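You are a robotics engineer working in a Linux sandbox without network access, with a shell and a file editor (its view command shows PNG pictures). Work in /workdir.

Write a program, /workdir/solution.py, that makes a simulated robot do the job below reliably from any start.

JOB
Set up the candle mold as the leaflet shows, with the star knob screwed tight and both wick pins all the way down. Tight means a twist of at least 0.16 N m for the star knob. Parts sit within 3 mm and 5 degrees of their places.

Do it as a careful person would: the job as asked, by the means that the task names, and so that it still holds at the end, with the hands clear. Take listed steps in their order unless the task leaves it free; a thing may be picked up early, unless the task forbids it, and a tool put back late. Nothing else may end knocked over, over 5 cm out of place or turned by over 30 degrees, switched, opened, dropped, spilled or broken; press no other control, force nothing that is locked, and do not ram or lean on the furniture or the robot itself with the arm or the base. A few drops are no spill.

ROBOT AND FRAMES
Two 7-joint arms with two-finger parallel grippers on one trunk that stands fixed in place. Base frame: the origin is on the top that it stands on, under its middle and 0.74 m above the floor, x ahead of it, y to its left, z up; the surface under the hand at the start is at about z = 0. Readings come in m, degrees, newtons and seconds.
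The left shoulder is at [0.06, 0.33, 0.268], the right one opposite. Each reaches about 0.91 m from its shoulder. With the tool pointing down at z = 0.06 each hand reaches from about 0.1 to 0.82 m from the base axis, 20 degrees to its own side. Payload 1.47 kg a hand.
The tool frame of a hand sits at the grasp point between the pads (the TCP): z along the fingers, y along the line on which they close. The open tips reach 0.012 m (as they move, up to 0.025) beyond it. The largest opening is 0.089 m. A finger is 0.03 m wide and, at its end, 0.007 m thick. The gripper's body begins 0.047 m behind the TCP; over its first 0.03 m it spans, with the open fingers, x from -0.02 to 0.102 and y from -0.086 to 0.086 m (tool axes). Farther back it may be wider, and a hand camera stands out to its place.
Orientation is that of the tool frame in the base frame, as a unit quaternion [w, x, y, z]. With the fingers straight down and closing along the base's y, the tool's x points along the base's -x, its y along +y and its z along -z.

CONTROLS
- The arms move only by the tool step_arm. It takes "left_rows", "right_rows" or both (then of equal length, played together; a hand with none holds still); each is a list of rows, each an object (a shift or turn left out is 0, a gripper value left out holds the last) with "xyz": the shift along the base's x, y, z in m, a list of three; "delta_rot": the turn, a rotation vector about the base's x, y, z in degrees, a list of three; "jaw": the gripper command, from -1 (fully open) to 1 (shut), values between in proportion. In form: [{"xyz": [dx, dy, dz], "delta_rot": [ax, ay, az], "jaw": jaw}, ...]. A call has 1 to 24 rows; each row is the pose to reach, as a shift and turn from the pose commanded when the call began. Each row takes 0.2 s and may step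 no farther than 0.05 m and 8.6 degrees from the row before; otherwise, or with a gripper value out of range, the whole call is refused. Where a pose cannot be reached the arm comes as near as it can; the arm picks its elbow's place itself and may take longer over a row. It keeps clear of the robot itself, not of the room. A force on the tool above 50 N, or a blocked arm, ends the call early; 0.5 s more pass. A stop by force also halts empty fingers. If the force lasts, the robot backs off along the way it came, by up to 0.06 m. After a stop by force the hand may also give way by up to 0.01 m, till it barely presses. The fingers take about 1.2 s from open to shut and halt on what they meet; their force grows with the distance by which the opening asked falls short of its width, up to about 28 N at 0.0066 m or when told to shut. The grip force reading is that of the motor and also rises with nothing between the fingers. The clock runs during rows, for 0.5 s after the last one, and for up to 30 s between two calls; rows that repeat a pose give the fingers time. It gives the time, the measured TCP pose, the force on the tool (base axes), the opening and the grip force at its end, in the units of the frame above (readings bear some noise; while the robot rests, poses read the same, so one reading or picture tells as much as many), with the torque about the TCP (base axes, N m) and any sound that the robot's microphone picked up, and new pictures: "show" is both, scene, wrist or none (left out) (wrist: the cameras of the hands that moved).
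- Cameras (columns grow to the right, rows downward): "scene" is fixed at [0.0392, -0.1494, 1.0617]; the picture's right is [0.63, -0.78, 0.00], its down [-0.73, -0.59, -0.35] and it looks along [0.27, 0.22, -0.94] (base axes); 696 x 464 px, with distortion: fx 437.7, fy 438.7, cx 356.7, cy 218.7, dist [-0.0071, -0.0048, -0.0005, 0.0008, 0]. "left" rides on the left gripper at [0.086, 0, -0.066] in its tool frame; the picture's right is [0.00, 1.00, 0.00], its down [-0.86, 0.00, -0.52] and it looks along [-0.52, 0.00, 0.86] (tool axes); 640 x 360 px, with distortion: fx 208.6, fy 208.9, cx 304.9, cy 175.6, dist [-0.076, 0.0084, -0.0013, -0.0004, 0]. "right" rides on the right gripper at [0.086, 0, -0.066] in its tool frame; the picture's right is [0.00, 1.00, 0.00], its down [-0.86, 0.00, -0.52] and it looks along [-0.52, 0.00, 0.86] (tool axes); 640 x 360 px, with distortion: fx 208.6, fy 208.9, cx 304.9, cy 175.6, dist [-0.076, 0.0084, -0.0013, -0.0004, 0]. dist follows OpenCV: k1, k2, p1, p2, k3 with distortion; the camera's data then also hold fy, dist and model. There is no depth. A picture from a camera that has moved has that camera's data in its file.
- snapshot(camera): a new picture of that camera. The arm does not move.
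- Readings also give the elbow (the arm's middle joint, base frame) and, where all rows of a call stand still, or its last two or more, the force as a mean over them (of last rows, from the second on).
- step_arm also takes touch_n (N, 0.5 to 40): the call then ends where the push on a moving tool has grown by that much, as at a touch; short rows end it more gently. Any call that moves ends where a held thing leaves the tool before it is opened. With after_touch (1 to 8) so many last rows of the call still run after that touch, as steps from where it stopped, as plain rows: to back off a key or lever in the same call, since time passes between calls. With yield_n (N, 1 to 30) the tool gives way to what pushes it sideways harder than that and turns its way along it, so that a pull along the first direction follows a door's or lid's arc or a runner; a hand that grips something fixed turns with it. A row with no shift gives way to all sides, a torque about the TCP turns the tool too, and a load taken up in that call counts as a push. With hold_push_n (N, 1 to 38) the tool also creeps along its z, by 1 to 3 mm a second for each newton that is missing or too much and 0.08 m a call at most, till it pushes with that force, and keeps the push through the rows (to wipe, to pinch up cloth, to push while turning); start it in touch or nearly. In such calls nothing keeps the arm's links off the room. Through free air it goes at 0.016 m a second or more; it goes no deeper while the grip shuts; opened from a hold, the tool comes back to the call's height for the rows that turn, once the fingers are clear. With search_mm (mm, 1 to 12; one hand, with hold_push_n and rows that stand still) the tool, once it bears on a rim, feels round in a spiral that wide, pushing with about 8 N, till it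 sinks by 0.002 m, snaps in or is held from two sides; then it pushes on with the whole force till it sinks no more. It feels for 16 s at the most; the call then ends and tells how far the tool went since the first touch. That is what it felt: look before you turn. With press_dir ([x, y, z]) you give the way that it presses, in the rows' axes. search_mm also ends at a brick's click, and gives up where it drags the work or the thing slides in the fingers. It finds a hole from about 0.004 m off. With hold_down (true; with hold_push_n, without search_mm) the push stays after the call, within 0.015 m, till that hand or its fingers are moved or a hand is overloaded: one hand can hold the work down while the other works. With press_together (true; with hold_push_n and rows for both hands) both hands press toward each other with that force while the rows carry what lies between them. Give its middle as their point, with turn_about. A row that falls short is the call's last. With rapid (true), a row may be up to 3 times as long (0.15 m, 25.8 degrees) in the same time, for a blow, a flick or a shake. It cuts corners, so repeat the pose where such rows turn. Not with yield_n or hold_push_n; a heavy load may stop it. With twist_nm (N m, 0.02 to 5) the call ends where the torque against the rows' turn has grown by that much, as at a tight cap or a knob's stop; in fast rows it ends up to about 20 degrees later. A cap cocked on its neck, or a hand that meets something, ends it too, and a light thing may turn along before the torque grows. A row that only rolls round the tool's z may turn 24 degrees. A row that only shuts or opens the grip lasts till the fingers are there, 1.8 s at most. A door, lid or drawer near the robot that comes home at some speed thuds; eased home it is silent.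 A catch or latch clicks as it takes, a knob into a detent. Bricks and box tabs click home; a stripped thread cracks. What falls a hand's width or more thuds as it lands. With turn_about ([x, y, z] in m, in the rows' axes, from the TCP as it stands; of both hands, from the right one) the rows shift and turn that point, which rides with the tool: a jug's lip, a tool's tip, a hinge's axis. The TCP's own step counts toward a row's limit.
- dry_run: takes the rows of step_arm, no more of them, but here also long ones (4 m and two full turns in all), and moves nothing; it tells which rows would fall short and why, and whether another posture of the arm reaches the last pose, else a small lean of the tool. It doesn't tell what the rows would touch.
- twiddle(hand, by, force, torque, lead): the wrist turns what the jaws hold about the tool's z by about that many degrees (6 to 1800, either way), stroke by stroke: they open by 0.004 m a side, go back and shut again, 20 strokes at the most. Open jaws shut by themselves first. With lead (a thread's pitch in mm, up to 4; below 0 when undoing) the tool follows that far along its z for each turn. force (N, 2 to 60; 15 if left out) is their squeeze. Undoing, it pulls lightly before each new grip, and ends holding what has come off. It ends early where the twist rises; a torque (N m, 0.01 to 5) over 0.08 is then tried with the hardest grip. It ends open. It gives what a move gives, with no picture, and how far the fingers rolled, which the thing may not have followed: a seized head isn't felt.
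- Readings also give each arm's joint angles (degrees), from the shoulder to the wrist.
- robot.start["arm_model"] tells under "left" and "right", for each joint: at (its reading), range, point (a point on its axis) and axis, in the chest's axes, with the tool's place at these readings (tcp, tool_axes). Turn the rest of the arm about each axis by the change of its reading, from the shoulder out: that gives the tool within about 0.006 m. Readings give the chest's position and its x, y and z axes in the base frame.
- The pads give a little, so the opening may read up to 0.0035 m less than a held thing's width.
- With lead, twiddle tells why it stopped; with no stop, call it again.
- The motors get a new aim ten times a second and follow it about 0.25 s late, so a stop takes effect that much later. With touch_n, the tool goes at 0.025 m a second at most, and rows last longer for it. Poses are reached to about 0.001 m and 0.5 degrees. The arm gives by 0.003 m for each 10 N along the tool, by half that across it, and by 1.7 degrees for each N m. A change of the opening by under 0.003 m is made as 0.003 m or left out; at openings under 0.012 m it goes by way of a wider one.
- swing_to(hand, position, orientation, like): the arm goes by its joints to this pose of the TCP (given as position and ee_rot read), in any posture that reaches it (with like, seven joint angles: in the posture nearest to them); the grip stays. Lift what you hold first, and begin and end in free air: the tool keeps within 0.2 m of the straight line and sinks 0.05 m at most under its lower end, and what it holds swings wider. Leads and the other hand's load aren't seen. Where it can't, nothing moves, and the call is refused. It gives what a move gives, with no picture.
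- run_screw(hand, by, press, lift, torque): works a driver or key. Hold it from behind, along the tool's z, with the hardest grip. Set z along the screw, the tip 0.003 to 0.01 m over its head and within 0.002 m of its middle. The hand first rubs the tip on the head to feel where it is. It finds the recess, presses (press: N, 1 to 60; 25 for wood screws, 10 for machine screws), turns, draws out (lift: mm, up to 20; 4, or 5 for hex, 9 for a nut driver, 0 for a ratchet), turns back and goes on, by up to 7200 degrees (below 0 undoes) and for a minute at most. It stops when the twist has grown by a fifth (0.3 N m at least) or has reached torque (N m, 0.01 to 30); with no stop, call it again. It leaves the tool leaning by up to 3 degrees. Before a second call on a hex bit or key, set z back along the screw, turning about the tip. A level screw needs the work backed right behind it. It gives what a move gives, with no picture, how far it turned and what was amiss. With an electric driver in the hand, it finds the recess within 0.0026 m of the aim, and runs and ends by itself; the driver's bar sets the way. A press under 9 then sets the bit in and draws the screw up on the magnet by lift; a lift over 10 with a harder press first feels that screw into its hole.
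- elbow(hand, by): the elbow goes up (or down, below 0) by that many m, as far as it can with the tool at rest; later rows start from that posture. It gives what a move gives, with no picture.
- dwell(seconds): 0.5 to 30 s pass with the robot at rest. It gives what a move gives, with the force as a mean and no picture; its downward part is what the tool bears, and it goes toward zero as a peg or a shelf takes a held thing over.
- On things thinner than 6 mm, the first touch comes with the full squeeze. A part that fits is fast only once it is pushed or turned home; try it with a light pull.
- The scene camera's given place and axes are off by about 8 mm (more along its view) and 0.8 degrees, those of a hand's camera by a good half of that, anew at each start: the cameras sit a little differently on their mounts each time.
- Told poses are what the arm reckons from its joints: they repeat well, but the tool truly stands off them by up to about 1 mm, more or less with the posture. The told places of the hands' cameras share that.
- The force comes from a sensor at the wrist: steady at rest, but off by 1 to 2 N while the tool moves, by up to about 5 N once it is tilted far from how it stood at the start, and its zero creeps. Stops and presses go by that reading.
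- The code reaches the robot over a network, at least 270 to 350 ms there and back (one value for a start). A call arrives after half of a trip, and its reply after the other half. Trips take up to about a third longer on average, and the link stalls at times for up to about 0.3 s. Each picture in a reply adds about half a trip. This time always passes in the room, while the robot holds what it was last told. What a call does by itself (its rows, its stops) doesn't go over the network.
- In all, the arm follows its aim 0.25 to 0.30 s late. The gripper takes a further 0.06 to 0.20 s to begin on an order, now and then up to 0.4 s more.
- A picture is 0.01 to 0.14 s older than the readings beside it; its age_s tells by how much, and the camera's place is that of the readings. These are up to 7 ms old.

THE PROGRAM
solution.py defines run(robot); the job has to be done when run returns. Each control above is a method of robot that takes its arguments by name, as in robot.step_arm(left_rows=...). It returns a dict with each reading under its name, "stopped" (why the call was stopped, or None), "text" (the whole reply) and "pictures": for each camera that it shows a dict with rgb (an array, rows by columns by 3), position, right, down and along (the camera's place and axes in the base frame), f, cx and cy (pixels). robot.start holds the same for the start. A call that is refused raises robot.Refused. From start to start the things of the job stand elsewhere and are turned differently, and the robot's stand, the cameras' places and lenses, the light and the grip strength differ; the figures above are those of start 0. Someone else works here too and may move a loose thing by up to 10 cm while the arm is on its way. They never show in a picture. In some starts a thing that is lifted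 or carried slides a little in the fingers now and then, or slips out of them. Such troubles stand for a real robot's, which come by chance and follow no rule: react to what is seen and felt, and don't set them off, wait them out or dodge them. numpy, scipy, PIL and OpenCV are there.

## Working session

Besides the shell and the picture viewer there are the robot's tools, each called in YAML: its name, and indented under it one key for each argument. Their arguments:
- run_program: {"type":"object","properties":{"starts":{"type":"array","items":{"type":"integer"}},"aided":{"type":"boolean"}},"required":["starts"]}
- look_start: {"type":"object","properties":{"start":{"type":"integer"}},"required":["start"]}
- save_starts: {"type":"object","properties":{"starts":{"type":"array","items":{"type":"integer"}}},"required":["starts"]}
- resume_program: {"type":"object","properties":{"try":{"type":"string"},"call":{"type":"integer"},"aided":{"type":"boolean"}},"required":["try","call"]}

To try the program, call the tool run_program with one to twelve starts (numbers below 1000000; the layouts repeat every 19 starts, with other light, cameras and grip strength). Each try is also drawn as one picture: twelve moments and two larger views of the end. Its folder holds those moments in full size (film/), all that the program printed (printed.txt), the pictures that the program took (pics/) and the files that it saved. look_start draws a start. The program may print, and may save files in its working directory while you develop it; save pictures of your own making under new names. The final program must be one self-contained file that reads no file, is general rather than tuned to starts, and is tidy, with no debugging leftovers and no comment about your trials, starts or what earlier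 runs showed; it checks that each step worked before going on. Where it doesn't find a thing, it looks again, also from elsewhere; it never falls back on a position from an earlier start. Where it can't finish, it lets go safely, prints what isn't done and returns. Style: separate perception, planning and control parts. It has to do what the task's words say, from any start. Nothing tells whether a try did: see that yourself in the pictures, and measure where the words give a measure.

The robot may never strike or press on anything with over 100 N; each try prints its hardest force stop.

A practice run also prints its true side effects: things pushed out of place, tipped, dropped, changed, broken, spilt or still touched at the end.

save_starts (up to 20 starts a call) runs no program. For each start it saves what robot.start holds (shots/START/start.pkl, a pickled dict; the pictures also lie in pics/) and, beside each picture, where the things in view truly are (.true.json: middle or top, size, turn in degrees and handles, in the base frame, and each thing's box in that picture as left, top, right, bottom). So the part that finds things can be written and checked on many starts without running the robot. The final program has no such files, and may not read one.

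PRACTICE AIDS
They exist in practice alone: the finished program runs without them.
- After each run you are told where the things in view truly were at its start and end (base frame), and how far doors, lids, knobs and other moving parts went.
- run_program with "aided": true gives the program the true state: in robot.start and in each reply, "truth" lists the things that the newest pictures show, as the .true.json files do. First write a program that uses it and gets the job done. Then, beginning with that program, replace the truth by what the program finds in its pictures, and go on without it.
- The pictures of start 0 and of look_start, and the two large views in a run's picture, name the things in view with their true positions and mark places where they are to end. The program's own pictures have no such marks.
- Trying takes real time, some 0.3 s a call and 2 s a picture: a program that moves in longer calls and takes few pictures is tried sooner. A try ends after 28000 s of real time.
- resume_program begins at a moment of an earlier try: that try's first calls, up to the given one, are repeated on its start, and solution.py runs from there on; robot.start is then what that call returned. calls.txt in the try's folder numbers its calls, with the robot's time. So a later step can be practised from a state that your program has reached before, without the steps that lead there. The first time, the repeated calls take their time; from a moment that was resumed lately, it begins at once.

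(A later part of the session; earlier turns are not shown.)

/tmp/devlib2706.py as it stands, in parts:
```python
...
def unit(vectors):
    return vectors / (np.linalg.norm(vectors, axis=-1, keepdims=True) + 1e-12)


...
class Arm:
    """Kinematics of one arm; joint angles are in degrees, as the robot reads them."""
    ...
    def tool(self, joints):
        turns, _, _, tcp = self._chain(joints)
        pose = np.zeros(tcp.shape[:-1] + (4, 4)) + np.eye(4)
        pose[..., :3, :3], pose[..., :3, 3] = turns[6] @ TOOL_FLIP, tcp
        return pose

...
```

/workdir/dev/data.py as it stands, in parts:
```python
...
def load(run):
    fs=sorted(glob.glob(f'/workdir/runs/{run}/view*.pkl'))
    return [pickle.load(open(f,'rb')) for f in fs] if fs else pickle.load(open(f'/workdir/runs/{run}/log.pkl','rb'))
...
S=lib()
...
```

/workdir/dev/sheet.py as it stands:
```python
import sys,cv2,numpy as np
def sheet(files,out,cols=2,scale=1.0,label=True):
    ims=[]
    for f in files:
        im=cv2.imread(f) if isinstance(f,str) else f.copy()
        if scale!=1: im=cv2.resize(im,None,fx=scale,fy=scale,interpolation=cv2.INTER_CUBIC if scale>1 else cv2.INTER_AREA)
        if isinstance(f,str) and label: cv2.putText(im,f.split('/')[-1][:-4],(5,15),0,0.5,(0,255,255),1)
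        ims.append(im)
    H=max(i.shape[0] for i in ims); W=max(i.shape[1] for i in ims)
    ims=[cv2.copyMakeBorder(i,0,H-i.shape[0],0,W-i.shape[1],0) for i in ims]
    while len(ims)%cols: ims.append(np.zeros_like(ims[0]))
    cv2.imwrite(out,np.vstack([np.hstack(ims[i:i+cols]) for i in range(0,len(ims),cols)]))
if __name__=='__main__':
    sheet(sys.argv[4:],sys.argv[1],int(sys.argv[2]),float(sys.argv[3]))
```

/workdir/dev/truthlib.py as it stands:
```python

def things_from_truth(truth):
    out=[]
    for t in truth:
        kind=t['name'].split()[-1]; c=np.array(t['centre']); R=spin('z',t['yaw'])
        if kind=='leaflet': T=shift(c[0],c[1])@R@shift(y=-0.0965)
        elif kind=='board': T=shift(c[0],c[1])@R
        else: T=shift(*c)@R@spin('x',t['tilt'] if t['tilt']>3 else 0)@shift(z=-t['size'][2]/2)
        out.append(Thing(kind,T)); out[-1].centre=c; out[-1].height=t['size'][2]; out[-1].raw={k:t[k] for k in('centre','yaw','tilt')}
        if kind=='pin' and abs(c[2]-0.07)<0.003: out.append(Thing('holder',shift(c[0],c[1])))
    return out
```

```bash
cd /workdir/dev; cat > y10.py <<'E'
from data import *
from scipy.spatial.transform import Slerp
start=pickle.load(open('/workdir/shots/105/start.pkl','rb')); A=S.Arm('right',start)
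R=pickle.load(open('/workdir/runs/026_start105/swings.pkl','rb')); rows=[]
def feats(a,b):
    path=np.linspace(a,b,41); T=A.tool(path); t=np.degrees(np.arccos(-T[:,2,2])); Rm=S.Rotation.from_matrix(T[:,:3,:3]); f={}
    ang=lambda u,v:np.degrees(np.arccos(np.clip((u*v).sum(-1),-1,1)))
    g=T[:,2,:3]; ga=ang(g,g[0]); gb=ang(g,g[-1]); z=T[:,:3,2]
    G=Slerp([0,1],Rm[[0,-1]])(np.linspace(0,1,41)); Gm=G.as_matrix()
    f['slerp']=np.degrees((G.inv()*Rm).magnitude()).max()
    f['slerpMin']=max(np.degrees((G.inv()*r).magnitude()).min() for r in Rm)
    f['gSlerp']=ang(g,Gm[:,2]).max(); f['zSlerp']=ang(z,Gm[:,:,2]).max()
    f['gExc']=ga.max()-ga[-1]; f['gDet']=(ga+gb).max()-ga[-1]; f['gMinEnd']=np.minimum(ga,gb).max(); f['tExc']=t.max()-max(t[0],t[-1])
    gl=S.unit(np.linspace(g[0],g[-1],41)); f['gLerp']=ang(g,gl).max()
    tcp=T[:,:3,3]; ch=S.unit(tcp[-1]-tcp[0]); al=np.clip((tcp-tcp[0])@ch,0,np.linalg.norm(tcp[-1]-tcp[0]))
    f['dev']=np.linalg.norm(tcp-tcp[0]-al[:,None]*ch,axis=1).max()*1000; f['devT']=np.linalg.norm(tcp-np.linspace(tcp[0],tcp[-1],41),axis=1).max()*1000
    f['sink']=(min(tcp[0,2],tcp[-1,2])-tcp[:,2].min())*1000; f['minz']=-tcp[:,2].min()*1000; f['len']=np.linalg.norm(tcp[-1]-tcp[0])*1000
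    f['dq']=np.abs(a-b).max(); f['dqn']=np.linalg.norm(a-b); f['gMax']=ga.max(); f['q6']=-abs(b[5]); f['q6x']=float(a[5]*b[5]<0); f['q2']=-abs(b[1]); f['q2x']=float(a[1]*b[1]<0)
    for j in range(7): f['d%d'%j]=abs(a[j]-b[j])
    return f
if __name__=='__main__':
    D=[(ok,feats(a,b),tag) for tag,a,b,ok,got,op in R if tag in('held','frac','step','back')]; ok=np.array([d[0] for d in D]); F={k:np.array([d[1][k] for d in D]) for k in D[0][1]}
    for k,v in F.items():
        best=max((((v<th)==ok).mean(),th) for th in v); print(k,np.round(best,2),'max accepted %.0f, refused above that %d'%(v[ok].max(),(v[~ok]>v[ok].max()).sum()))
    print(len(ok),(~ok).sum())
    ks=['slerp','slerpMin','gSlerp','gLerp','gDet','gMinEnd','dev','sink','len','dq','gMax']; print(ks)
    for d in D:
        if not d[0]: print(d[2],[round(d[1][k]) for k in ks])
E
python3 y10.py
```

```text
slerp [ 0.81 32.16] max accepted 179, refused above that 2
slerpMin [ 0.82 95.62] max accepted 133, refused above that 3
gSlerp [ 0.82 71.7 ] max accepted 78, refused above that 4
zSlerp [ 0.82 28.75] max accepted 78, refused above that 0
gExc [0.84 7.03] max accepted 75, refused above that 1
gDet [ 0.85 28.76] max accepted 155, refused above that 1
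gMinEnd [ 0.82 58.44] max accepted 87, refused above that 1
tExc [0.82 0.73] max accepted 65, refused above that 0
gLerp [ 0.83 32.03] max accepted 86, refused above that 1
dev [  0.79 151.4 ] max accepted 154, refused above that 0
devT [  0.8  151.44] max accepted 186, refused above that 1
sink [0.79 1.53] max accepted 28, refused above that 0
minz [   0.81 -178.88] max accepted -179, refused above that 4
len [  0.79 503.82] max accepted 666, refused above that 0
dq [  0.81 171.2 ] max accepted 232, refused above that 1
dqn [  0.82 236.32] max accepted 347, refused above that 1
gMax [  0.8  131.15] max accepted 156, refused above that 0
q6 [ 0.78 -1.51] max accepted -2, refused above that 0
q6x [0.8 1. ] max accepted 1, refused above that 0
q2 [ 0.81 -5.24] max accepted -1, refused above that 0
q2x [0.78 1.  ] max accepted 1, refused above that 0
d0 [  0.79 256.95] max accepted 189, refused above that 1
d1 [ 0.82 78.26] max accepted 157, refused above that 1
d2 [  0.81 145.28] max accepted 142, refused above that 4
d3 [ 0.8  85.37] max accepted 82, refused above that 2
d4 [  0.79 138.66] max accepted 131, refused above that 1
d5 [ 0.8 98.8] max accepted 126, refused above that 0
d6 [  0.82 166.5 ] max accepted 232, refused above that 1
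175 37
['slerp', 'slerpMin', 'gSlerp', 'gLerp', 'gDet', 'gMinEnd', 'dev', 'sink', 'len', 'dq', 'gMax']
frac [13, 11, 9, 9, 0, 29, 36, 2, 310, 59, 58]
frac [18, 16, 13, 14, 1, 30, 40, 1, 327, 69, 59]
frac [24, 21, 19, 19, 5, 28, 43, 2, 330, 79, 59]
frac [30, 27, 25, 26, 15, 25, 49, 2, 320, 89, 59]
frac [36, 34, 32, 32, 30, 21, 66, 2, 297, 99, 59]
held [178, 96, 74, 45, 43, 53, 136, 0, 566, 174, 70]
held [26, 22, 12, 21, 10, 41, 22, 0, 321, 133, 73]
held [32, 29, 25, 32, 32, 38, 143, 0, 513, 110, 47]
held [72, 72, 55, 78, 53, 82, 88, 0, 485, 166, 131]
held [21, 21, 20, 32, 31, 32, 22, 1, 180, 130, 44]
held [176, 120, 63, 51, 55, 46, 64, 0, 165, 261, 60]
held [12, 12, 11, 16, 12, 18, 8, 4, 56, 84, 28]
held [18, 12, 18, 18, 24, 12, 73, 0, 312, 185, 24]
held [3, 3, 3, 3, 1, 8, 36, 0, 259, 44, 16]
held [26, 23, 16, 17, 3, 42, 108, 0, 288, 83, 82]
held [34, 31, 33, 37, 30, 45, 71, 15, 346, 111, 64]
held [11, 6, 9, 8, 1, 21, 28, 0, 233, 87, 42]
held [177, 106, 112, 86, 110, 84, 40, 0, 145, 209, 89]
held [38, 35, 30, 35, 7, 72, 139, 1, 504, 107, 145]
held [26, 26, 24, 43, 36, 50, 55, 0, 314, 127, 69]
held [19, 19, 16, 21, 12, 35, 46, 0, 167, 89, 62]
held [19, 14, 19, 19, 16, 18, 116, 0, 92, 157, 26]
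held [179, 162, 79, 79, 128, 64, 94, 0, 230, 171, 92]
held [6, 6, 6, 8, 1, 39, 12, 0, 186, 82, 77]
held [49, 47, 43, 46, 72, 37, 53, 0, 179, 174, 37]
held [15, 15, 15, 34, 17, 54, 14, 0, 151, 91, 93]
held [9, 9, 9, 13, 4, 38, 81, 0, 377, 39, 73]
held [40, 40, 39, 56, 54, 63, 124, 0, 189, 142, 84]
held [176, 173, 136, 135, 259, 129, 152, 0, 134, 232, 141]
held [20, 19, 20, 52, 39, 63, 129, 0, 284, 81, 89]
held [179, 99, 82, 46, 32, 60, 147, 0, 315, 94, 87]
held [19, 18, 16, 16, 24, 12, 56, 25, 225, 78, 22]
held [15, 15, 15, 35, 36, 40, 37, 10, 194, 101, 53]
held [14, 14, 13, 44, 29, 58, 104, 0, 556, 95, 91]
held [180, 122, 78, 67, 87, 59, 151, 0, 356, 183, 59]
held [180, 161, 72, 70, 109, 64, 40, 0, 278, 212, 64]
held [13, 11, 10, 7, 8, 8, 12, 0, 150, 227, 9]
```

```bash
cd /workdir/dev; cat build.sh; wc -l src/*; cat src/50_job.py
```

```text
#!/bin/bash
# build.sh: development build; build.sh final: the program alone
cd /workdir
if [ "$1" = final ]; then cat dev/src/[0-5]*.py > solution.py; else cat dev/src/[0-5]*.py dev/truthlib.py dev/dbg.py "$@" > solution.py; fi
python3 -m py_compile solution.py && wc -l solution.py
   173 src/00_head.py
   171 src/10_parts.py
    18 src/15_hand.py
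   280 src/20_perception.py
   409 src/25_scene.py
   294 src/30_planning.py
   164 src/35_grasps.py
   178 src/38_planner.py
   162 src/40_control.py
   341 src/50_job.py
  2190 total


# ======================================================================================================
# The job
# ======================================================================================================

STEPS = [("seal", -1), ("seal", 1), ("tube", -1), ("tube", 1), ("yoke", 0), ("knob", 0), ("pin", -1), ("pin", 1)]
TRIES_A_STEP = 20
PECKS = 0.0012 * np.array([(0, 0), (1, 0), (-1, 0), (0, 1), (0, -1), (2, 0), (-2, 0),
                           (1.2, 1.2), (-1.2, 1.2), (1.2, -1.2), (-1.2, -1.2)])
PIN_SLIDE = 0.025


@dataclass
class Hold:
    """A part in a hand: how it was taken, where it sits in the tool frame, and how often fitting it has failed."""
    side: str
    transfer: Transfer
    place: np.ndarray
    failures: int = 0


class Job:
    def __init__(self, robot):
        self.hands = Hands(robot)
        self.arms = {side: Arm(side, robot.start) for side in SIDES}
        self.scene = Scene([arm.column(0.065) for arm in self.arms.values()])
        self.planner = Planner(self.arms, self.scene, self.hands.joints)
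        self.mounts = {side: Mount(carry(invert(self.hands.pose(side)), robot.start["pictures"][side]["position"]))
                       for side in SIDES}
        self.side = SIDES[0]
        self.hold = None
        self.way_back = []
        self.trying = None
        self.knob_tight = False

    # ---- Getting about and looking

    @property
    def mold(self):
        if not self.scene.of_kind("base"):
            raise Moved("the base is not where it was")
        return self.scene.of_kind("base")[0]

    def swing_to(self, side, goal):
        hands, barred = self.hands, []
        load = Thing(self.scene.held.kind, self.hold.place) if self.hold and self.hold.side == side else None
        while np.abs(hands.joints(side) - goal).max() > 2:
            space = self.planner.space(side, other_joints=hands.joints(OTHER[side]))
            path = len(barred) < 8 and Route(space, hands.joints(side), goal, hands.opening(side), load, barred).find()
            if not path:
                raise Barred(f"no free way was found for the {side} arm")
            try:
                for joints in path:
                    leg = (hands.joints(side), joints)
                    hands.swing(self.arms[side], joints)
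                return
            except Barred:
                barred.append(leg)

    def park(self, side):
        if not self.hands.is_at(side, self.arms[side].tool(self.planner.rest[side]), 0.02, 20):
            self.swing_to(side, self.planner.rest[side])

    def travel(self, side, joints):
        self.park(OTHER[side])
        self.side = side
        self.swing_to(side, joints)

    def view(self, side):
        if self.hold:
            self.scene.held.pose = self.hands.pose(self.hold.side) @ self.hold.place
        return View(self.hands.picture(side), self.mounts[side], self.hands.pose(side), self.hands.opening(side))

    def views_from(self, side, postures):
        """Takes a picture from each posture that the arm can get to."""
        for joints in postures:
            if joints is not None:
                try:
                    self.travel(side, joints)
                except Trouble as trouble:
                    print(f"A view is left out: {trouble}.")
                else:
                    yield self.view(side)

    def look_over_table(self):
        """Finds the table, the leaflet, the base and some marks roughly, from high up; returns the views."""
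        scene, views = self.scene, []
        self.planner.unseen = [box(0.8, 1.4, 0, 0.28, x=0.65)]
        for side in SIDES:
            self.hands.lift(side, max(LOOKOUT_HEIGHT - self.hands.height(side), 0))
        for lookouts in (LOOKOUTS, MORE_LOOKOUTS):
            scene.things = []
            for side in SIDES[::-1]:
                views += self.views_from(side, self.planner.high_views(side, lookouts))
            scene.map_table(views)
            scene.discover(views, views, ("leaflet", "base", "board", "seal", "yoke"))
            if not scene.missing("leaflet") and not scene.missing("base"):
                return views
        raise Stuck("the leaflet or the base was not found")

    def survey(self):
        """Learns how each camera sits by looking at the base from three sides, and then finds all things."""
        scene, planner = self.scene, self.planner
        overviews = self.look_over_table()
        planner.unseen = [box(0.9, 1.4, 0, 0.135, x=0.6)]
        views = list(overviews)
        for side in SIDES:
            close = list(self.views_from(side, planner.round_views(side, self.mold.middle)))
            mount = self.mounts[side]
            mount.pose, mount.doubt = frame(), MOUNT_DOUBT
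            far = [view for view in overviews if view.mount is mount]
            if len(close) < 2 or not scene.calibrate(mount, far + close):
                raise Moved("the views of the base do not agree")
            views += close
        scene.start_anew(overviews, views)
        planner.unseen = []

    def search(self, needed):
        """Looks for whatever is missing, from one place after another, till the needed kinds are all found."""
        views = [self.view(self.side)]
        more = (view for side in (self.side, OTHER[self.side])
                for view in self.views_from(side, self.planner.high_views(side, LOOKOUTS + MORE_LOOKOUTS)))
        while views[-1] is not None:
            self.scene.discover(views[-2:], views, [kind for kind in KIT if self.scene.missing(kind)])
            if not any(self.scene.missing(kind) for kind in needed):
                return
            views.append(next(more, None))

    def look_at(self, target, earlier=()):
        """Measures the target, its neighbours and what the hand holds; ends the try if any has moved."""
        view = self.view(self.side)
        if self.hold:
            self.check_hold(view)
        if self.scene.update([*earlier, view], target.middle, target) > 0.007:
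            raise Moved(f"things at the {target.kind} are not as they were")
        return view

    # ---- Taking and letting go

    def slipped(self):
        return self.hold is not None and not self.hands.holds(self.hold.side, self.hold.transfer.grasp.width)

    def check_hold(self, view):
        if self.slipped():
            raise Moved(f"the {self.scene.held.kind} slipped out")
        tool = self.hands.pose(self.hold.side)
        if not self.scene.measure_held(view, tool, self.hands.opening(self.hold.side)):
            print(f"The {self.scene.held.kind} does not show well in the hand.")
        self.hold.place = invert(tool) @ self.scene.held.pose

    def take(self, transfer):
        part, grasp, visit = transfer.part, transfer.grasp, transfer.take
        side, (above, near, at) = visit.side, visit.way_in
        planned = at @ invert(grasp.pose)
        self.hands.grip(side, grasp.wide)
        self.travel(side, visit.joints)
        first = self.look_at(part)
        self.way_back = [above]
        self.hands.go(side, [near])
        self.look_at(part, [first])
        change = nearest_twin(part.kind, part.pose, planned) @ invert(planned)
        self.way_back = [change @ near, above]
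        self.hands.go(side, [change @ near, change @ at], step=0.008, touch_n=5)
        tool = self.hands.pose(side)
        self.hands.grip(side, 0)
        if not self.hands.holds(side, grasp.width):
            self.hands.grip(side, grasp.wide)
            raise Trouble(f"the fingers did not close on the {part.kind} as planned")
        self.hold, self.scene.held = Hold(side, transfer, invert(tool) @ change @ planned), part
        self.way_back = [moved(corner, (change @ at - at)[:3, 3]) for corner in visit.way_out]
        self.back_away()
        self.check_hold(self.view(side))

    def back_away(self):
        """Draws the hand back into free air, also after a part has slipped out on that way."""
        corners, self.way_back = self.way_back, []
        if corners and self.hands.move(self.side, corners) and self.slipped():
            self.hands.move(self.side, corners[-1:])

    def let_go(self, visit):
        """Opens the fingers and draws them back; returns the part."""
        side, part = self.side, self.scene.held
        part.pose = self.hands.pose(side) @ self.hold.place
        self.hands.grip(side, self.hold.transfer.grasp.wide)
        self.hold = self.scene.held = None
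        self.way_back = [visit.way_out[-1]]
        self.hands.move(side, [self.hands.aim(side) @ shift(z=-BACK_OFF)], step=0.02)
        return part

    def plan_put(self, goal):
        hold = self.hold
        grasp = replace(hold.transfer.grasp, pose=invert(hold.place))
        return self.planner.put(hold.side, self.scene.held, grasp, goal, self.hands.joints(hold.side))

    def set_down(self):
        """Puts the held part on bare mat: where that was planned, or else nearby, upright or as it is held."""
        side, part, planned = self.hold.side, self.scene.held, self.hold.transfer.goal
        nearby = [itertools.islice(self.planner.stopovers(part, part.middle, attitude), 10)
                  for attitude in (frame(), part.pose)]
        goals = itertools.chain([] if planned.on_mold else [planned], *nearby)
        visit = next(filter(None, map(self.plan_put, goals)), None)
        if visit is None:
            raise Trouble(f"no place was found to set the {part.kind} down")
        pose = visit.way_in[-1] @ self.hold.place
        self.travel(side, visit.joints)
        view = self.view(side)
        self.check_hold(view)
        if self.scene.update([view], pose[:3, 3]) > 0.007:
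            raise Moved("things near the bare mat are not as they were")
        self.way_back = [visit.way_in[0]]
        self.hands.go(side, [moved(pose, 0.005 * UP) @ invert(self.hold.place)])
        self.hands.sink(side, 0.006 if visit.gap else 0.012, 0.001)
        self.let_go(visit)
        part.pose = nearest_twin(part.kind, moved(part.pose, -part.points()[:, 2].min() * UP), frame())
        if part.tilt < 5 or part.kind == "yoke":
            self.scene.update([self.view(side)], part.middle, part)
        else:  # It comes to rest in its own way, and is looked for afresh.
            self.scene.lose(part)
        self.back_away()

    # ---- Fitting

    def sight(self, step, like):
        """Measures the seat and the held part; returns the tool pose, turned like another, that seats the part."""
        (kind, end), view = step, self.look_at(self.mold)
        seat, tool = self.mold.pose @ seat_of(kind, end), self.hands.pose(self.side)
        if kind == "pin":
            seat = self.scene.pin_seat(self.mold, end, view)
            self.hold.place = invert(tool) @ swivel_to_tip(view, self.scene.held.pose, tool[:3, 1])
        return nearest_twin(kind, seat, like, any_turn=kind == "knob") @ invert(self.hold.place)

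    def insert(self, step, visit):
        """Lowers the held part into its seat; where it lands on a rim, it tries again a little to the side.

        A pin that binds on the last stretch is left to slide the rest of the way.
        """
        side, kind, hands = self.side, step[0], self.hands
        entry, like = ENTRY_DEPTH[kind], visit.way_in[-1] @ self.hold.place
        hover, play = (entry + 0.025, PIN_SLIDE - visit.gap) if kind == "pin" else (entry + 0.01, 0.003)
        tool = self.sight(step, like)
        for peck in PECKS:
            self.way_back = [moved(tool, hover * UP), visit.way_in[0]]
            hands.go(side, self.way_back[:1], step=0.015)
            tool = self.sight(step, like)
            ahead = unit(tool[:3, 0] * (1, 1, 0))
            tool = moved(tool, peck[0] * ahead + peck[1] * np.cross(UP, ahead))
            hands.go(side, [moved(tool, (entry + 0.003) * UP)], step=0.008)
            if kind == "knob":
                hands.lower(side, tool[2, 3] + entry)
                if hands.start_thread(self.arms[side]):
                    self.knob_tight = hands.screw_down(self.arms[side])
                    return
            elif hands.lower(side, tool[2, 3] + visit.gap) < play:
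                return
        raise Trouble(f"the {kind} does not go in")

    def deliver(self, step):
        """Puts the held part into its seat and checks that it sits there; sets it down if it is held unsuitably."""
        kind, end = step
        suits = self.scene.held.kind == kind and self.hold.failures < (3 if kind == "pin" else 1)
        visit = suits and self.plan_put(Goal(self.mold.pose @ seat_of(kind, end), True))
        if not visit:
            self.set_down()
            return
        self.travel(self.hold.side, visit.joints)
        self.insert(step, visit)
        part = self.let_go(visit)
        if not self.scene.seat(part, end, self.view(self.side)):
            self.knob_tight &= kind != "knob"
            raise Trouble(f"the {kind} does not sit in its place")
        self.back_away()

    # ---- The order of things

    def steps_left(self):
        fitted = [part for mold in self.scene.of_kind("base") for part in mold.fitted] or self.scene.last_fitted
        done = {(part.kind, round(part.pose[0, 3] / CAVITY_X)) for part in fitted}
        return [step for step in STEPS if step not in done]

    def work_on(self, step):
        if not self.scene.calibrated:
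            self.survey()
        if any(self.scene.missing(kind) for kind in KIT):
            self.search(("base", step[0]))
        if not self.hold:
            parts = self.scene.of_kind(step[0])
            if not parts:
                raise Stuck(f"no {step[0]} was found")
            transfer = self.planner.fetch(parts, Goal(self.mold.pose @ seat_of(*step), True))
            self.trying = (step[0], transfer.take.side, transfer.grasp.pitch)
            self.take(transfer)
        self.deliver(step)

    def recover(self, trouble, kind):
        """Backs away, and makes sure that the next try rests on a new look or takes another way."""
        self.back_away()
        if self.slipped():
            self.hands.grip(self.hold.side, self.hold.transfer.grasp.wide)
            self.scene.lose(self.scene.held)
            self.hold = self.scene.held = None
        elif isinstance(trouble, Stuck):
            for part in self.scene.of_kind(kind):
                self.scene.lose(part)
        elif not isinstance(trouble, Moved):
            self.planner.setbacks[self.trying] = 2 * self.planner.setbacks[self.trying] + 3
            if self.hold:
                self.hold.failures += 1

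    def assemble(self):
        tries = Counter()
        while self.steps_left() and tries[self.steps_left()[0]] < TRIES_A_STEP:
            step, self.trying = self.steps_left()[0], None
            tries[step] += 1
            try:
                self.work_on(step)
            except Trouble as trouble:
                print(f"At the {step[0]}: {trouble}.")
                tries[step] += 4 * isinstance(trouble, Stuck)
                self.recover(trouble, step[0])

    def finish(self):
        """Sets down what is still held, takes the hands away and tells how the job stands."""
        for _ in range(3):
            try:
                if self.hold:
                    self.set_down()
                self.park(self.side)
                break
            except Trouble as trouble:
                print(f"While clearing away: {trouble}.")
                self.recover(trouble, None)
        left = [f"a {kind} is not fitted" for kind, _ in self.steps_left()]
        left += ["the knob is not tight"] * (not self.knob_tight)
        print("Not done: " + ", ".join(left) + "." if left else "The mold is set up.")


def run(robot):
    job = Job(robot)
    job.assemble()
    job.finish()
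```

```bash
cd /workdir/dev; cat src/40_control.py
```

```text
# ======================================================================================================
# Control
# ======================================================================================================

def jaw_for(opening):
    return float(np.clip(1 - 2 * opening / FULL_OPENING, -1, 1))


class Hands:
    """Moves the arms and keeps their newest readings."""

    def __init__(self, robot):
        self.robot = robot
        self.state = robot.start
        self.aims = {}

    def ask(self, control, **arguments):
        try:
            return getattr(self.robot, control)(**arguments)
        except self.robot.Refused as refusal:
            raise Barred(f"{control} was refused: {refusal}") from None

    def act(self, control, **arguments):
        """Calls a control that moves; returns why it was stopped, or None."""
        self.state, self.aims = self.ask(control, **arguments), {}
        return self.state["stopped"]

    def picture(self, side):
        return self.ask("snapshot", camera=side)["pictures"][side]

    def pose(self, side):
        w, x, y, z = self.state[side + "_ee_rot"]
        return frame(Rotation.from_quat([x, y, z, w]).as_matrix(), self.state[side + "_position"])

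    def is_at(self, side, pose, distance, angle):
        way, turn = difference(self.pose(side), pose)
        return np.linalg.norm(way) < distance and np.linalg.norm(turn) < angle

    def aim(self, side):
        """The pose from which rows count: the one last commanded or, where that is not known, the measured one."""
        known = side in self.aims and self.is_at(side, self.aims[side], 0.002, 1.5)
        return self.aims[side] if known else self.pose(side)

    def joints(self, side):
        return np.array(self.state[side + "_joint angles"], float)

    def opening(self, side):
        return self.state[side + "_opening"]

    def holds(self, side, width):
        """Whether the shut fingers have something of about this width between them."""
        return 0.75 * width < self.opening(side) < width + 0.005

    def height(self, side):
        return self.state[side + "_position"][2]

    def load(self, side):
        """The force that pulls the hand down."""
        return -self.state[side + "_contact_force"][2]

    def swing(self, arm, joints):
        pose = arm.tool(joints)
        x, y, z, w = Rotation.from_matrix(pose[:3, :3]).as_quat().tolist()
        if stopped := self.act("swing_to", hand=arm.side, position=pose[:3, 3].tolist(), orientation=[w, x, y, z],
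                               like=joints.tolist()):
            raise Trouble(f"the {arm.side} arm was stopped on its way: {stopped}")
        self.aims[arm.side] = pose

    def play(self, side, poses, **options):
        """Plays one row for each pose; returns why it was stopped, or None."""
        start = self.aim(side)
        rows = [{"xyz": way.tolist(), "delta_rot": turn.tolist()}
                for way, turn in (difference(start, pose) for pose in poses)]
        stopped = self.act("step_arm", **{side + "_rows": rows}, **options)
        if not stopped and "hold_push_n" not in options:
            self.aims[side] = poses[-1]
        return stopped

    def move(self, side, corners, step=0.04, **options):
        """Goes along straight lines through the corners."""
        corners = [self.aim(side)] + corners
        for stretch in range(13):
            poses = [pose for a, b in zip(corners, corners[1:])
                     for pose in between(a, b, min(step * 1.3 ** stretch, 0.048), 8.0)]
            if len(poses) <= 24:
                break
        return self.play(side, poses, **options)

    def go(self, side, corners, **options):
        """The same through free air, where any stop or shortfall is trouble."""
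        stopped = self.move(side, corners, **options)
        if stopped or not self.is_at(side, corners[-1], 0.006, 4):
            raise Trouble(f"the {side} hand did not arrive: {stopped or 'it fell short'}")

    def lift(self, side, by, **options):
        return self.move(side, [moved(self.aim(side), by * UP)], **options)

    def sink(self, side, depth, pace):
        """Goes straight down, at this pace (m a row), till the hand touches something."""
        return self.lift(side, -depth, step=pace, touch_n=3)

    def press(self, side, newtons):
        self.play(side, [self.aim(side)] * 3, hold_push_n=newtons, press_dir=[0, 0, -1])

    def roll(self, side, degrees, pace, **options):
        """Turns the hand about its fingers' line, clockwise as the hand sees it."""
        turns = np.linspace(0, degrees, int(np.ceil(abs(degrees) / pace)) + 1)[1:]
        rows = [{"delta_rot": (turn * self.pose(side)[:3, 2]).tolist()} for turn in turns]
        return self.act("step_arm", **{side + "_rows": rows}, **options)

    def grip(self, side, opening):
        """Drives the fingers to an opening; returns the one that they reach."""
        if abs(self.opening(side) - opening) > 0.003:
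            aims = self.aims
            self.act("step_arm", **{side + "_rows": [{"jaw": jaw_for(opening)}]})
            self.aims = aims
        return self.opening(side)

    def lower(self, side, height):
        """Feels its way down toward a height of the hand; returns by how much it stays above that."""
        for _ in range(4):
            start = self.height(side)
            long_way = [(start - 0.008, 0.001), (height + 0.008, 0.004)] if start - height > 0.03 else []
            for goal, pace in long_way + [(height - 0.002, 0.001)]:
                if self.height(side) > goal and self.sink(side, self.height(side) - goal, pace):
                    break
            touch = self.height(side)
            self.press(side, 5)
            if self.height(side) - height < 0.002 or touch - self.height(side) < 0.001:
                break
        return self.height(side) - height

    def start_thread(self, arm):
        """Turns the held knob onto the post under a light push; returns whether it then stands a light pull."""
        side = arm.side
        turn = min(float(arm.room_to_roll(self.joints(side))), 200.0)
        self.roll(side, turn, 12, hold_push_n=4, twist_nm=0.12)
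        height = self.height(side)
        for _ in range(8):
            self.lift(side, 0.0008)
            if self.load(side) > 2.0:
                return True
            if self.height(side) > height + 0.002:
                break
        self.lift(side, 0.005)
        self.roll(side, -turn, 20)
        return False

    def screw_down(self, arm):
        """Screws the knob down; it is tight if, firmly gripped, it stops a slow turn at the full twist."""
        side = arm.side
        for _ in range(6):
            if self.act("twiddle", hand=side, by=1800, lead=THREAD_PITCH_MM, torque=TIGHT_TWIST):
                if arm.room_to_roll(self.joints(side)) < 30:
                    self.roll(side, -60, 20)
                gripped = abs(self.grip(side, 0) - STAR_FLATS) < 0.006
                stopped = self.roll(side, 24, 1, hold_push_n=8, twist_nm=TIGHT_TWIST)
                if gripped and "torque" in (stopped or ""):
                    return True
        return False
```

```bash
cd /workdir/dev; cat src/30_planning.py
```

```text
# ======================================================================================================
# Planning
# ======================================================================================================

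UPPER_ARM = np.array([0.0525, 0.0, 0.293])
FOREARM = np.array([-0.0775, 0.0, 0.3425])
WRIST_TO_TCP = np.array([-0.076, 0.0, 0.247])
TOOL_FLIP = np.diag([-1.0, -1.0, 1.0])
LEAST_ELBOW_BEND = 33.0
FAR = 0.03
ARM_ROOM = box(1.1, 1.3, 0, 0.75, x=0.35)

# Rows of balls that cover the right arm, with the bridges beside its joints; the left arm is its mirror image.
# Each is (the joint that carries it, its ends as seen from the shoulder, elbow or wrist, how many balls, radius).
LINKS = [(1, (0, 0.08, 0), (0, 0.08, 0.13), 3, 0.06), (2, UPPER_ARM / 4, UPPER_ARM, 4, 0.075),
         (3, (0, -0.085, 0), (-0.0775, -0.085, 0.1), 3, 0.062), (3, (-0.039, 0, 0.051), (-0.0775, 0, 0.103), 2, 0.07),
         (4, (0, 0, -0.192), (0, 0, 0), 5, 0.064), (4, (0, -0.078, -0.065), (0, -0.078, 0), 3, 0.053),
         (5, (-0.038, 0, 0), (-0.076, 0, 0), 2, 0.058), (5, (-0.076, 0, 0.038), (-0.076, 0, 0.077), 2, 0.058)]
LINK_JOINTS, LINK_RADII = (np.repeat([link[i] for link in LINKS], [link[3] for link in LINKS]) for i in (0, 4))


def rot(axis, radians):
    return spin(axis, np.degrees(radians))[..., :3, :3]


def hand_balls(opening):
    """Balls (centres in the tool frame, radii with their safety margins) that cover the hand."""
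    pad, tip = opening / 2, tip_reach(opening)
    swing = np.arcsin((pad - 0.009) / 0.055) + np.radians(27)
    pivot = np.array([0, 0.035, -0.091])
    knuckle = pivot + 0.049 * np.array([0, np.sin(swing), np.cos(swing)])
    across = np.linspace(-0.0145, 0.0145, 7)
    finger = [(lattice(across, (pad + 0.0005, pad + 0.0065), (tip - 0.0005, tip - 0.006)), 0.002),
              (lattice(across, (pad + 0.0005, pad + 0.0125), tip - np.array([0.013, 0.021, 0.029])), 0.003),
              (lattice((-0.009, 0, 0.009), (pad + 0.009,), tip - np.array([0.038, 0.048])), 0.012),
              (np.linspace([0, pad + 0.011, tip - 0.046], knuckle, 5), 0.013),
              (np.linspace(knuckle, pivot, 4)[1:3], 0.013)]
    body = [(lattice((-0.008, 0.008), np.linspace(-0.04, 0.04, 7), (-0.059, -0.075)), 0.017),
            (lattice((-0.005, 0.005), np.linspace(-0.03, 0.03, 5), (-0.097,)), 0.027),
            (lattice((0,), (-0.018, 0, 0.018), (-0.122, -0.145)), 0.041),
            (lattice((-0.045, -0.034), (-0.008, 0.008), (-0.092, -0.106, -0.12)), 0.017),
            (np.linspace([0.035, 0, -0.122], [0.08, 0, -0.092], 6), 0.012),
            (lattice((0.085, 0.101), (-0.007, 0.007), (-0.069, -0.087)), 0.021)]
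    groups = finger + [(centres * (1, -1, 1), radius) for centres, radius in finger] + body
    return (np.vstack([centres for centres, _ in groups]),
            np.concatenate([np.full(len(centres), radius) for centres, radius in groups]))


class Arm:
    """Kinematics of one arm; joint angles are in degrees, as the robot reads them."""

    def __init__(self, side, start):
        model = start["arm_model"][side]
        self.side = side
        self.shoulder = np.array(model["point"][0]) + start["chest position"]
        self.signs = np.where(np.arange(7) % 2, 1.0, np.sign(model["axis"][0][2]))
        self.low, self.high = np.array(model["range"]).T + [[6.0], [-6.0]]
        self.low[3] = LEAST_ELBOW_BEND
        self.links = [(joint, np.linspace(first, last, count) * (1, -OUTWARD[side], 1))
                      for joint, first, last, count, _ in LINKS]

    def column(self, radius):
        """The fixed part of the arm, under its shoulder."""
        return drum(radius, 0, 0.33).at(shift(*self.shoulder[:2]))

    def room_to_roll(self, joints):
        """How far the last joint can still turn the tool clockwise about its z."""
        last = np.asarray(joints)[..., 6]
        return self.high[6] - last if self.signs[6] > 0 else last - self.low[6]

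    def _chain(self, joints):
        angles = np.radians(np.asarray(joints) * self.signs)
        turns = list(itertools.accumulate((rot("zy"[i % 2], angles[..., i]) for i in range(7)), np.matmul))
        elbow = self.shoulder + turns[2] @ UPPER_ARM
        wrist = elbow + turns[3] @ FOREARM
        return turns, elbow, wrist, wrist + turns[5] @ WRIST_TO_TCP

    def tool(self, joints):
        turns, _, _, tcp = self._chain(joints)
        pose = np.zeros(tcp.shape[:-1] + (4, 4)) + np.eye(4)
        pose[..., :3, :3], pose[..., :3, 3] = turns[6] @ TOOL_FLIP, tcp
        return pose

    def link_balls(self, joints):
        """Centres of balls (with LINK_RADII) along the upper arm, the forearm and the wrist."""
        turns, elbow, wrist, _ = self._chain(joints)
        origins = [self.shoulder] * 3 + [elbow, wrist, wrist]
        return np.concatenate([origins[joint][..., None, :] + centres @ np.swapaxes(turns[joint], -1, -2)
                               for joint, centres in self.links], -2)

    def within_limits(self, joints):
        return ((joints > self.low) & (joints < self.high)).all(-1)

    def postures(self, pose):
        """All joint angles, in steps of the last joint, that give this tool pose."""
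        last = np.radians(np.arange(-168.0, 169.0, 1.5))
        hand = pose[:3, :3] @ TOOL_FLIP @ rot("z", -last)
        to_wrist = pose[:3, 3] - hand @ WRIST_TO_TCP - self.shoulder
        upper, fore = np.linalg.norm(UPPER_ARM), np.linalg.norm(FOREARM)
        cosine = ((to_wrist ** 2).sum(1) - upper ** 2 - fore ** 2) / (2 * upper * fore)
        bend = (np.arccos(np.clip(cosine, -1, 1)) + np.arctan2(UPPER_ARM[0], UPPER_ARM[2])
                - np.arctan2(FOREARM[0], FOREARM[2]))
        span = UPPER_ARM + rot("y", bend) @ FOREARM
        lean = np.arctan2(span[:, 0], span[:, 2])
        line, hinge = unit(to_wrist), hand[:, :, 1]
        along = (hinge * line).sum(1)
        across = hinge - along[:, None] * line
        swivel = -along / (np.tan(bend - lean) * np.linalg.norm(across, axis=1) + 1e-12)
        valid = (np.abs(cosine) < 1) & (np.abs(swivel) < 1)
        swivel, across, found = np.clip(swivel, -1, 1)[:, None], unit(across), []
        for turn, flip in itertools.product((1, -1), repeat=2):
            out = swivel * across + turn * np.sqrt(1 - swivel ** 2) * np.cross(line, across)
            arm = np.stack([out, np.cross(line, out), line], -1) @ rot("y", -lean)
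            rest = np.swapaxes(arm @ rot("y", bend), 1, 2) @ hand
            angles = [np.arctan2(flip * arm[:, 1, 2], flip * arm[:, 0, 2]),
                      flip * np.arccos(np.clip(arm[:, 2, 2], -1, 1)),
                      np.arctan2(flip * arm[:, 2, 1], -flip * arm[:, 2, 0]), bend,
                      np.arctan2(-rest[:, 0, 1], rest[:, 1, 1]), np.arctan2(-rest[:, 2, 0], rest[:, 2, 2]), last]
            joints = np.degrees(np.stack(angles, 1)) * self.signs
            found.append(joints[valid & self.within_limits(joints)])
        return np.vstack(found)

    def strain(self, joints):
        """How awkward postures are: 0 for an upright elbow and joints far from their ends."""
        room = np.minimum(joints - self.low, self.high - joints)
        return ((joints[..., 2] / 70) ** 2 + (joints[..., 4] / 110) ** 2 + (joints[..., 0] / 200) ** 2
                + 2.0 * (joints[..., 5] < -5) + (np.maximum(0, 1 - room / 25) ** 2).sum(-1))

    def follow(self, joints, poses):
        """The joint path of least motion along straight lines through poses, or None if there is none."""
        joints = np.array(joints, float)
        path, last = [joints], self.tool(joints)
        for corner in poses:
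            for goal in between(last, corner, 0.012, 5.0):
                for _ in range(2):
                    turns, elbow, wrist, tcp = self._chain(joints)
                    axes = np.array([turns[i][:, 2 - i % 2] for i in range(7)]) * self.signs[:, None]
                    pivots = np.array([self.shoulder] * 3 + [elbow, wrist, wrist, tcp])
                    jacobian = np.vstack([np.cross(axes, tcp - pivots).T, axes.T])
                    way, turn = difference(frame(turns[6] @ TOOL_FLIP, tcp), goal)
                    step = np.linalg.lstsq(jacobian, np.r_[way, np.radians(turn)], rcond=None)[0]
                    joints = joints + np.degrees(step)
                if np.abs(joints - path[-1]).max() > 14 or not self.within_limits(joints):
                    return None
                path.append(joints)
            last = corner


class Space:
    """What one arm has to keep clear of: the table, the things on it and the rest of the robot."""

    def __init__(self, arm, solids, other_arm, other_joints):
        self.arm = arm
        self.solids = solids + MAST + [other_arm.column(0.09)]
        self.column = arm.column(0.09)
        hand, radii = hand_balls(FULL_OPENING)
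        self.other = np.vstack([other_arm.link_balls(other_joints), carry(other_arm.tool(other_joints), hand[::3])])
        self.other_radii = np.r_[LINK_RADII + 0.015, radii[::3] + 0.06]

    def gaps(self, centres, radii, solids):
        """For each set of balls, its least gap (up to FAR) to the table, the other arm and each solid."""
        flat, sizes = centres.reshape(-1, 3), np.tile(radii, len(centres))
        low, high = flat.min(0) - radii.max() - FAR, flat.max(0) + radii.max() + FAR
        gaps = np.full((len(solids) + 2, len(flat)), FAR)
        gaps[0] = np.minimum(flat[:, 2] - sizes, FAR)
        near = ((self.other + self.other_radii[:, None] > low) & (self.other - self.other_radii[:, None] < high)).all(1)
        if near.any():
            gaps[1] = np.minimum((cdist(flat, self.other[near]) - self.other_radii[near]).min(1) - sizes, FAR)
        for row, solid in zip(gaps[2:], solids):
            middle, extent = solid.pose[:3, 3], np.abs(solid.pose[:3, :3]) @ solid.half
            if (middle + extent > low).all() and (middle - extent < high).all():
                close = np.flatnonzero(np.abs(flat[:, 2] - middle[2]) - sizes < extent[2] + FAR)
                row[close] = np.minimum(solid.distance(flat[close]) - sizes[close], FAR)
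        return gaps.reshape(len(gaps), len(centres), -1).min(2).T

    def hand_gaps(self, poses, opening):
        centres, radii = hand_balls(opening)
        return self.gaps(carry(np.asarray(poses), centres), radii, self.solids + [self.column])

    def load_gaps(self, poses, load):
        """Gaps of a held part, whose pose is given in the tool frame."""
        points = np.vstack([solid.surface() for solid in load.solids()])
        return self.gaps(carry(np.asarray(poses), points), np.full(len(points), 0.003), self.solids + [self.column])

    def link_gaps(self, path):
        """The least gap of the links to anything, and of the hand and the forearm to their own upper arm."""
        balls, upper, lower = self.arm.link_balls(path), LINK_JOINTS < 3, LINK_JOINTS > 3
        hand, sizes = hand_balls(FULL_OPENING)
        ends = np.concatenate([carry(self.arm.tool(path), hand[::5]), balls[:, lower]], 1)
        sizes = np.r_[sizes[::5] + 0.035, LINK_RADII[lower] - 0.03]
        own = np.linalg.norm(ends[:, :, None] - balls[:, None, upper], axis=-1) - sizes[:, None] - LINK_RADII[upper]
        return np.min([self.gaps(balls, LINK_RADII, self.solids).min(1), own.min((1, 2)),
                       (self.column.distance(balls[:, lower]) - LINK_RADII[lower]).min(1) + 0.03], 0)

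    def path_gaps(self, path, opening, load=None):
        poses = self.arm.tool(path)
        gaps = np.minimum(self.link_gaps(path), self.hand_gaps(poses, opening).min(1))
        return gaps if load is None else np.minimum(gaps, self.load_gaps(poses, load).min(1))


class Route:
    """A search for swings, straight lines in joint space, from one posture to another."""

    def __init__(self, space, start, goal, opening, load, barred):
        self.space, self.arm, self.opening, self.load, self.barred = space, space.arm, opening, load, barred
        self.ends = np.array([start, goal], float)
        self.end_places = self.arm.tool(self.ends)[:, :3, 3]
        self.end_gaps = space.path_gaps(self.ends, opening, load)

    def is_clear(self, start, end):
        """Whether a swing is allowed and free, with more room away from the route's ends than at them."""
        if any(np.allclose((start, end), leg, atol=3) for leg in self.barred):
            return False
        path = np.linspace(start, end, int(np.abs(end - start).max() / 3) + 3)
        tcp = self.arm.tool(path)[:, :3, 3]
        chord = unit(tcp[-1] - tcp[0])
        along = np.clip((tcp - tcp[0]) @ chord, 0, np.linalg.norm(tcp[-1] - tcp[0]))
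        if (np.linalg.norm(tcp - tcp[0] - along[:, None] * chord, axis=1).max() > 0.16
                or tcp[:, 2].min() < min(tcp[0, 2], tcp[-1, 2]) - 0.03):
            return False
        needed = np.minimum((self.end_gaps - 0.002 + 0.1 * cdist(tcp, self.end_places)).min(1), 0.02)
        return bool((self.space.path_gaps(path, self.opening, self.load) >= needed).all())

    def low_stops(self):
        """Postures a little over the ends and the straight line between them, or beside that line."""
        for share, rise, outward in itertools.product((0, 0.25, 0.5, 0.75, 1), (0.025, 0.06), (0.0, 0.08)):
            seed, place = ((1 - share) * start + share * end for start, end in (self.ends, self.end_places))
            place = place + rise * UP + outward * unit(place * (1, 1, 0))
            path = self.arm.follow(seed, [frame(self.arm.tool(seed)[:3, :3], place)])
            if path is not None:
                yield path[-1]

    def high_stops(self):
        """Postures high over each end, and upright ones between the ends."""
        for seed, rise, inward in itertools.product(self.ends, (0.06, 0.14, 0.24), (0.0, 0.1, 0.2)):
            pose = self.arm.tool(seed)
            home = unit((self.arm.shoulder - pose[:3, 3]) * (1, 1, 0))
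            path = self.arm.follow(seed, [moved(pose, rise * UP + inward * home)])
            if path is not None:
                yield path[-1]
        for blend, back in itertools.product(np.linspace(*self.ends, 5), (-10.0, -35.0)):
            joints = np.array([blend[0] + blend[2], back, 0.0, 85.0 - back, 0.0, 95.0, blend[6]])
            if self.arm.within_limits(joints):
                yield joints

    def random_stops(self):
        """The postures along a way that is found by growing a tree from each end; none if the trees don't meet."""
        random, trees = np.random.default_rng(len(self.barred)), [[[end]] for end in self.ends]

        def extend(tree, target):
            trail = min(tree, key=lambda trail: np.linalg.norm(trail[-1] - target))
            while (gap := np.abs(target - trail[-1]).max()) > 0.01:
                joints = trail[-1] + (target - trail[-1]) * min(1, 30 / gap)
                if ARM_ROOM.distance(self.arm.link_balls(joints)).max() > 0 or not self.is_clear(trail[-1], joints):
                    break
                trail = trail + [joints]
                tree.append(trail)
            return trail

        for turn in range(200):
            aim = self.ends[0] + random.random() * (self.ends[1] - self.ends[0]) + random.normal(0, 20 + turn / 4, 7)
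            trail = extend(trees[turn % 2], np.clip(aim, self.arm.low, self.arm.high))
            other = extend(trees[1 - turn % 2], trail[-1])
            if np.allclose(other[-1], trail[-1], atol=0.02):
                return trail[1:] + other[1:-1]
        return []

    def shortest(self, stops):
        """The postures after the start on the shortest free way by these stops, or None."""
        nodes, queue, reached = [*self.ends, *stops], [(0.0, 0, ())], set()
        while queue:
            cost, node, trail = heapq.heappop(queue)
            if node in reached or trail and not self.is_clear(nodes[trail[-1]], nodes[node]):
                continue
            if node == 1:
                return [nodes[i] for i in trail[1:] + (1,)]
            reached.add(node)
            for other in set(range(len(nodes))) - reached:
                step, ahead, behind = (np.abs(nodes[a] - nodes[b]).max()
                                       for a, b in ((node, other), (other, 1), (node, 1)))
                heapq.heappush(queue, (cost + step + ahead - behind + 50 * (other != 1), other, trail + (node,)))
        return None

    def find(self):
        """The first free way among ever more roundabout ones; a load is kept low if it can be.

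        The more swings were refused, the more roundabout the first way that is tried.
        """
        choices = [list] + [self.low_stops] * bool(self.load) + [self.high_stops, self.random_stops]
        first = min(len(self.barred) * 2 // 3, len(choices) - 1)
        return next(filter(None, (self.shortest(stops()) for stops in choices[first:])), None)
```

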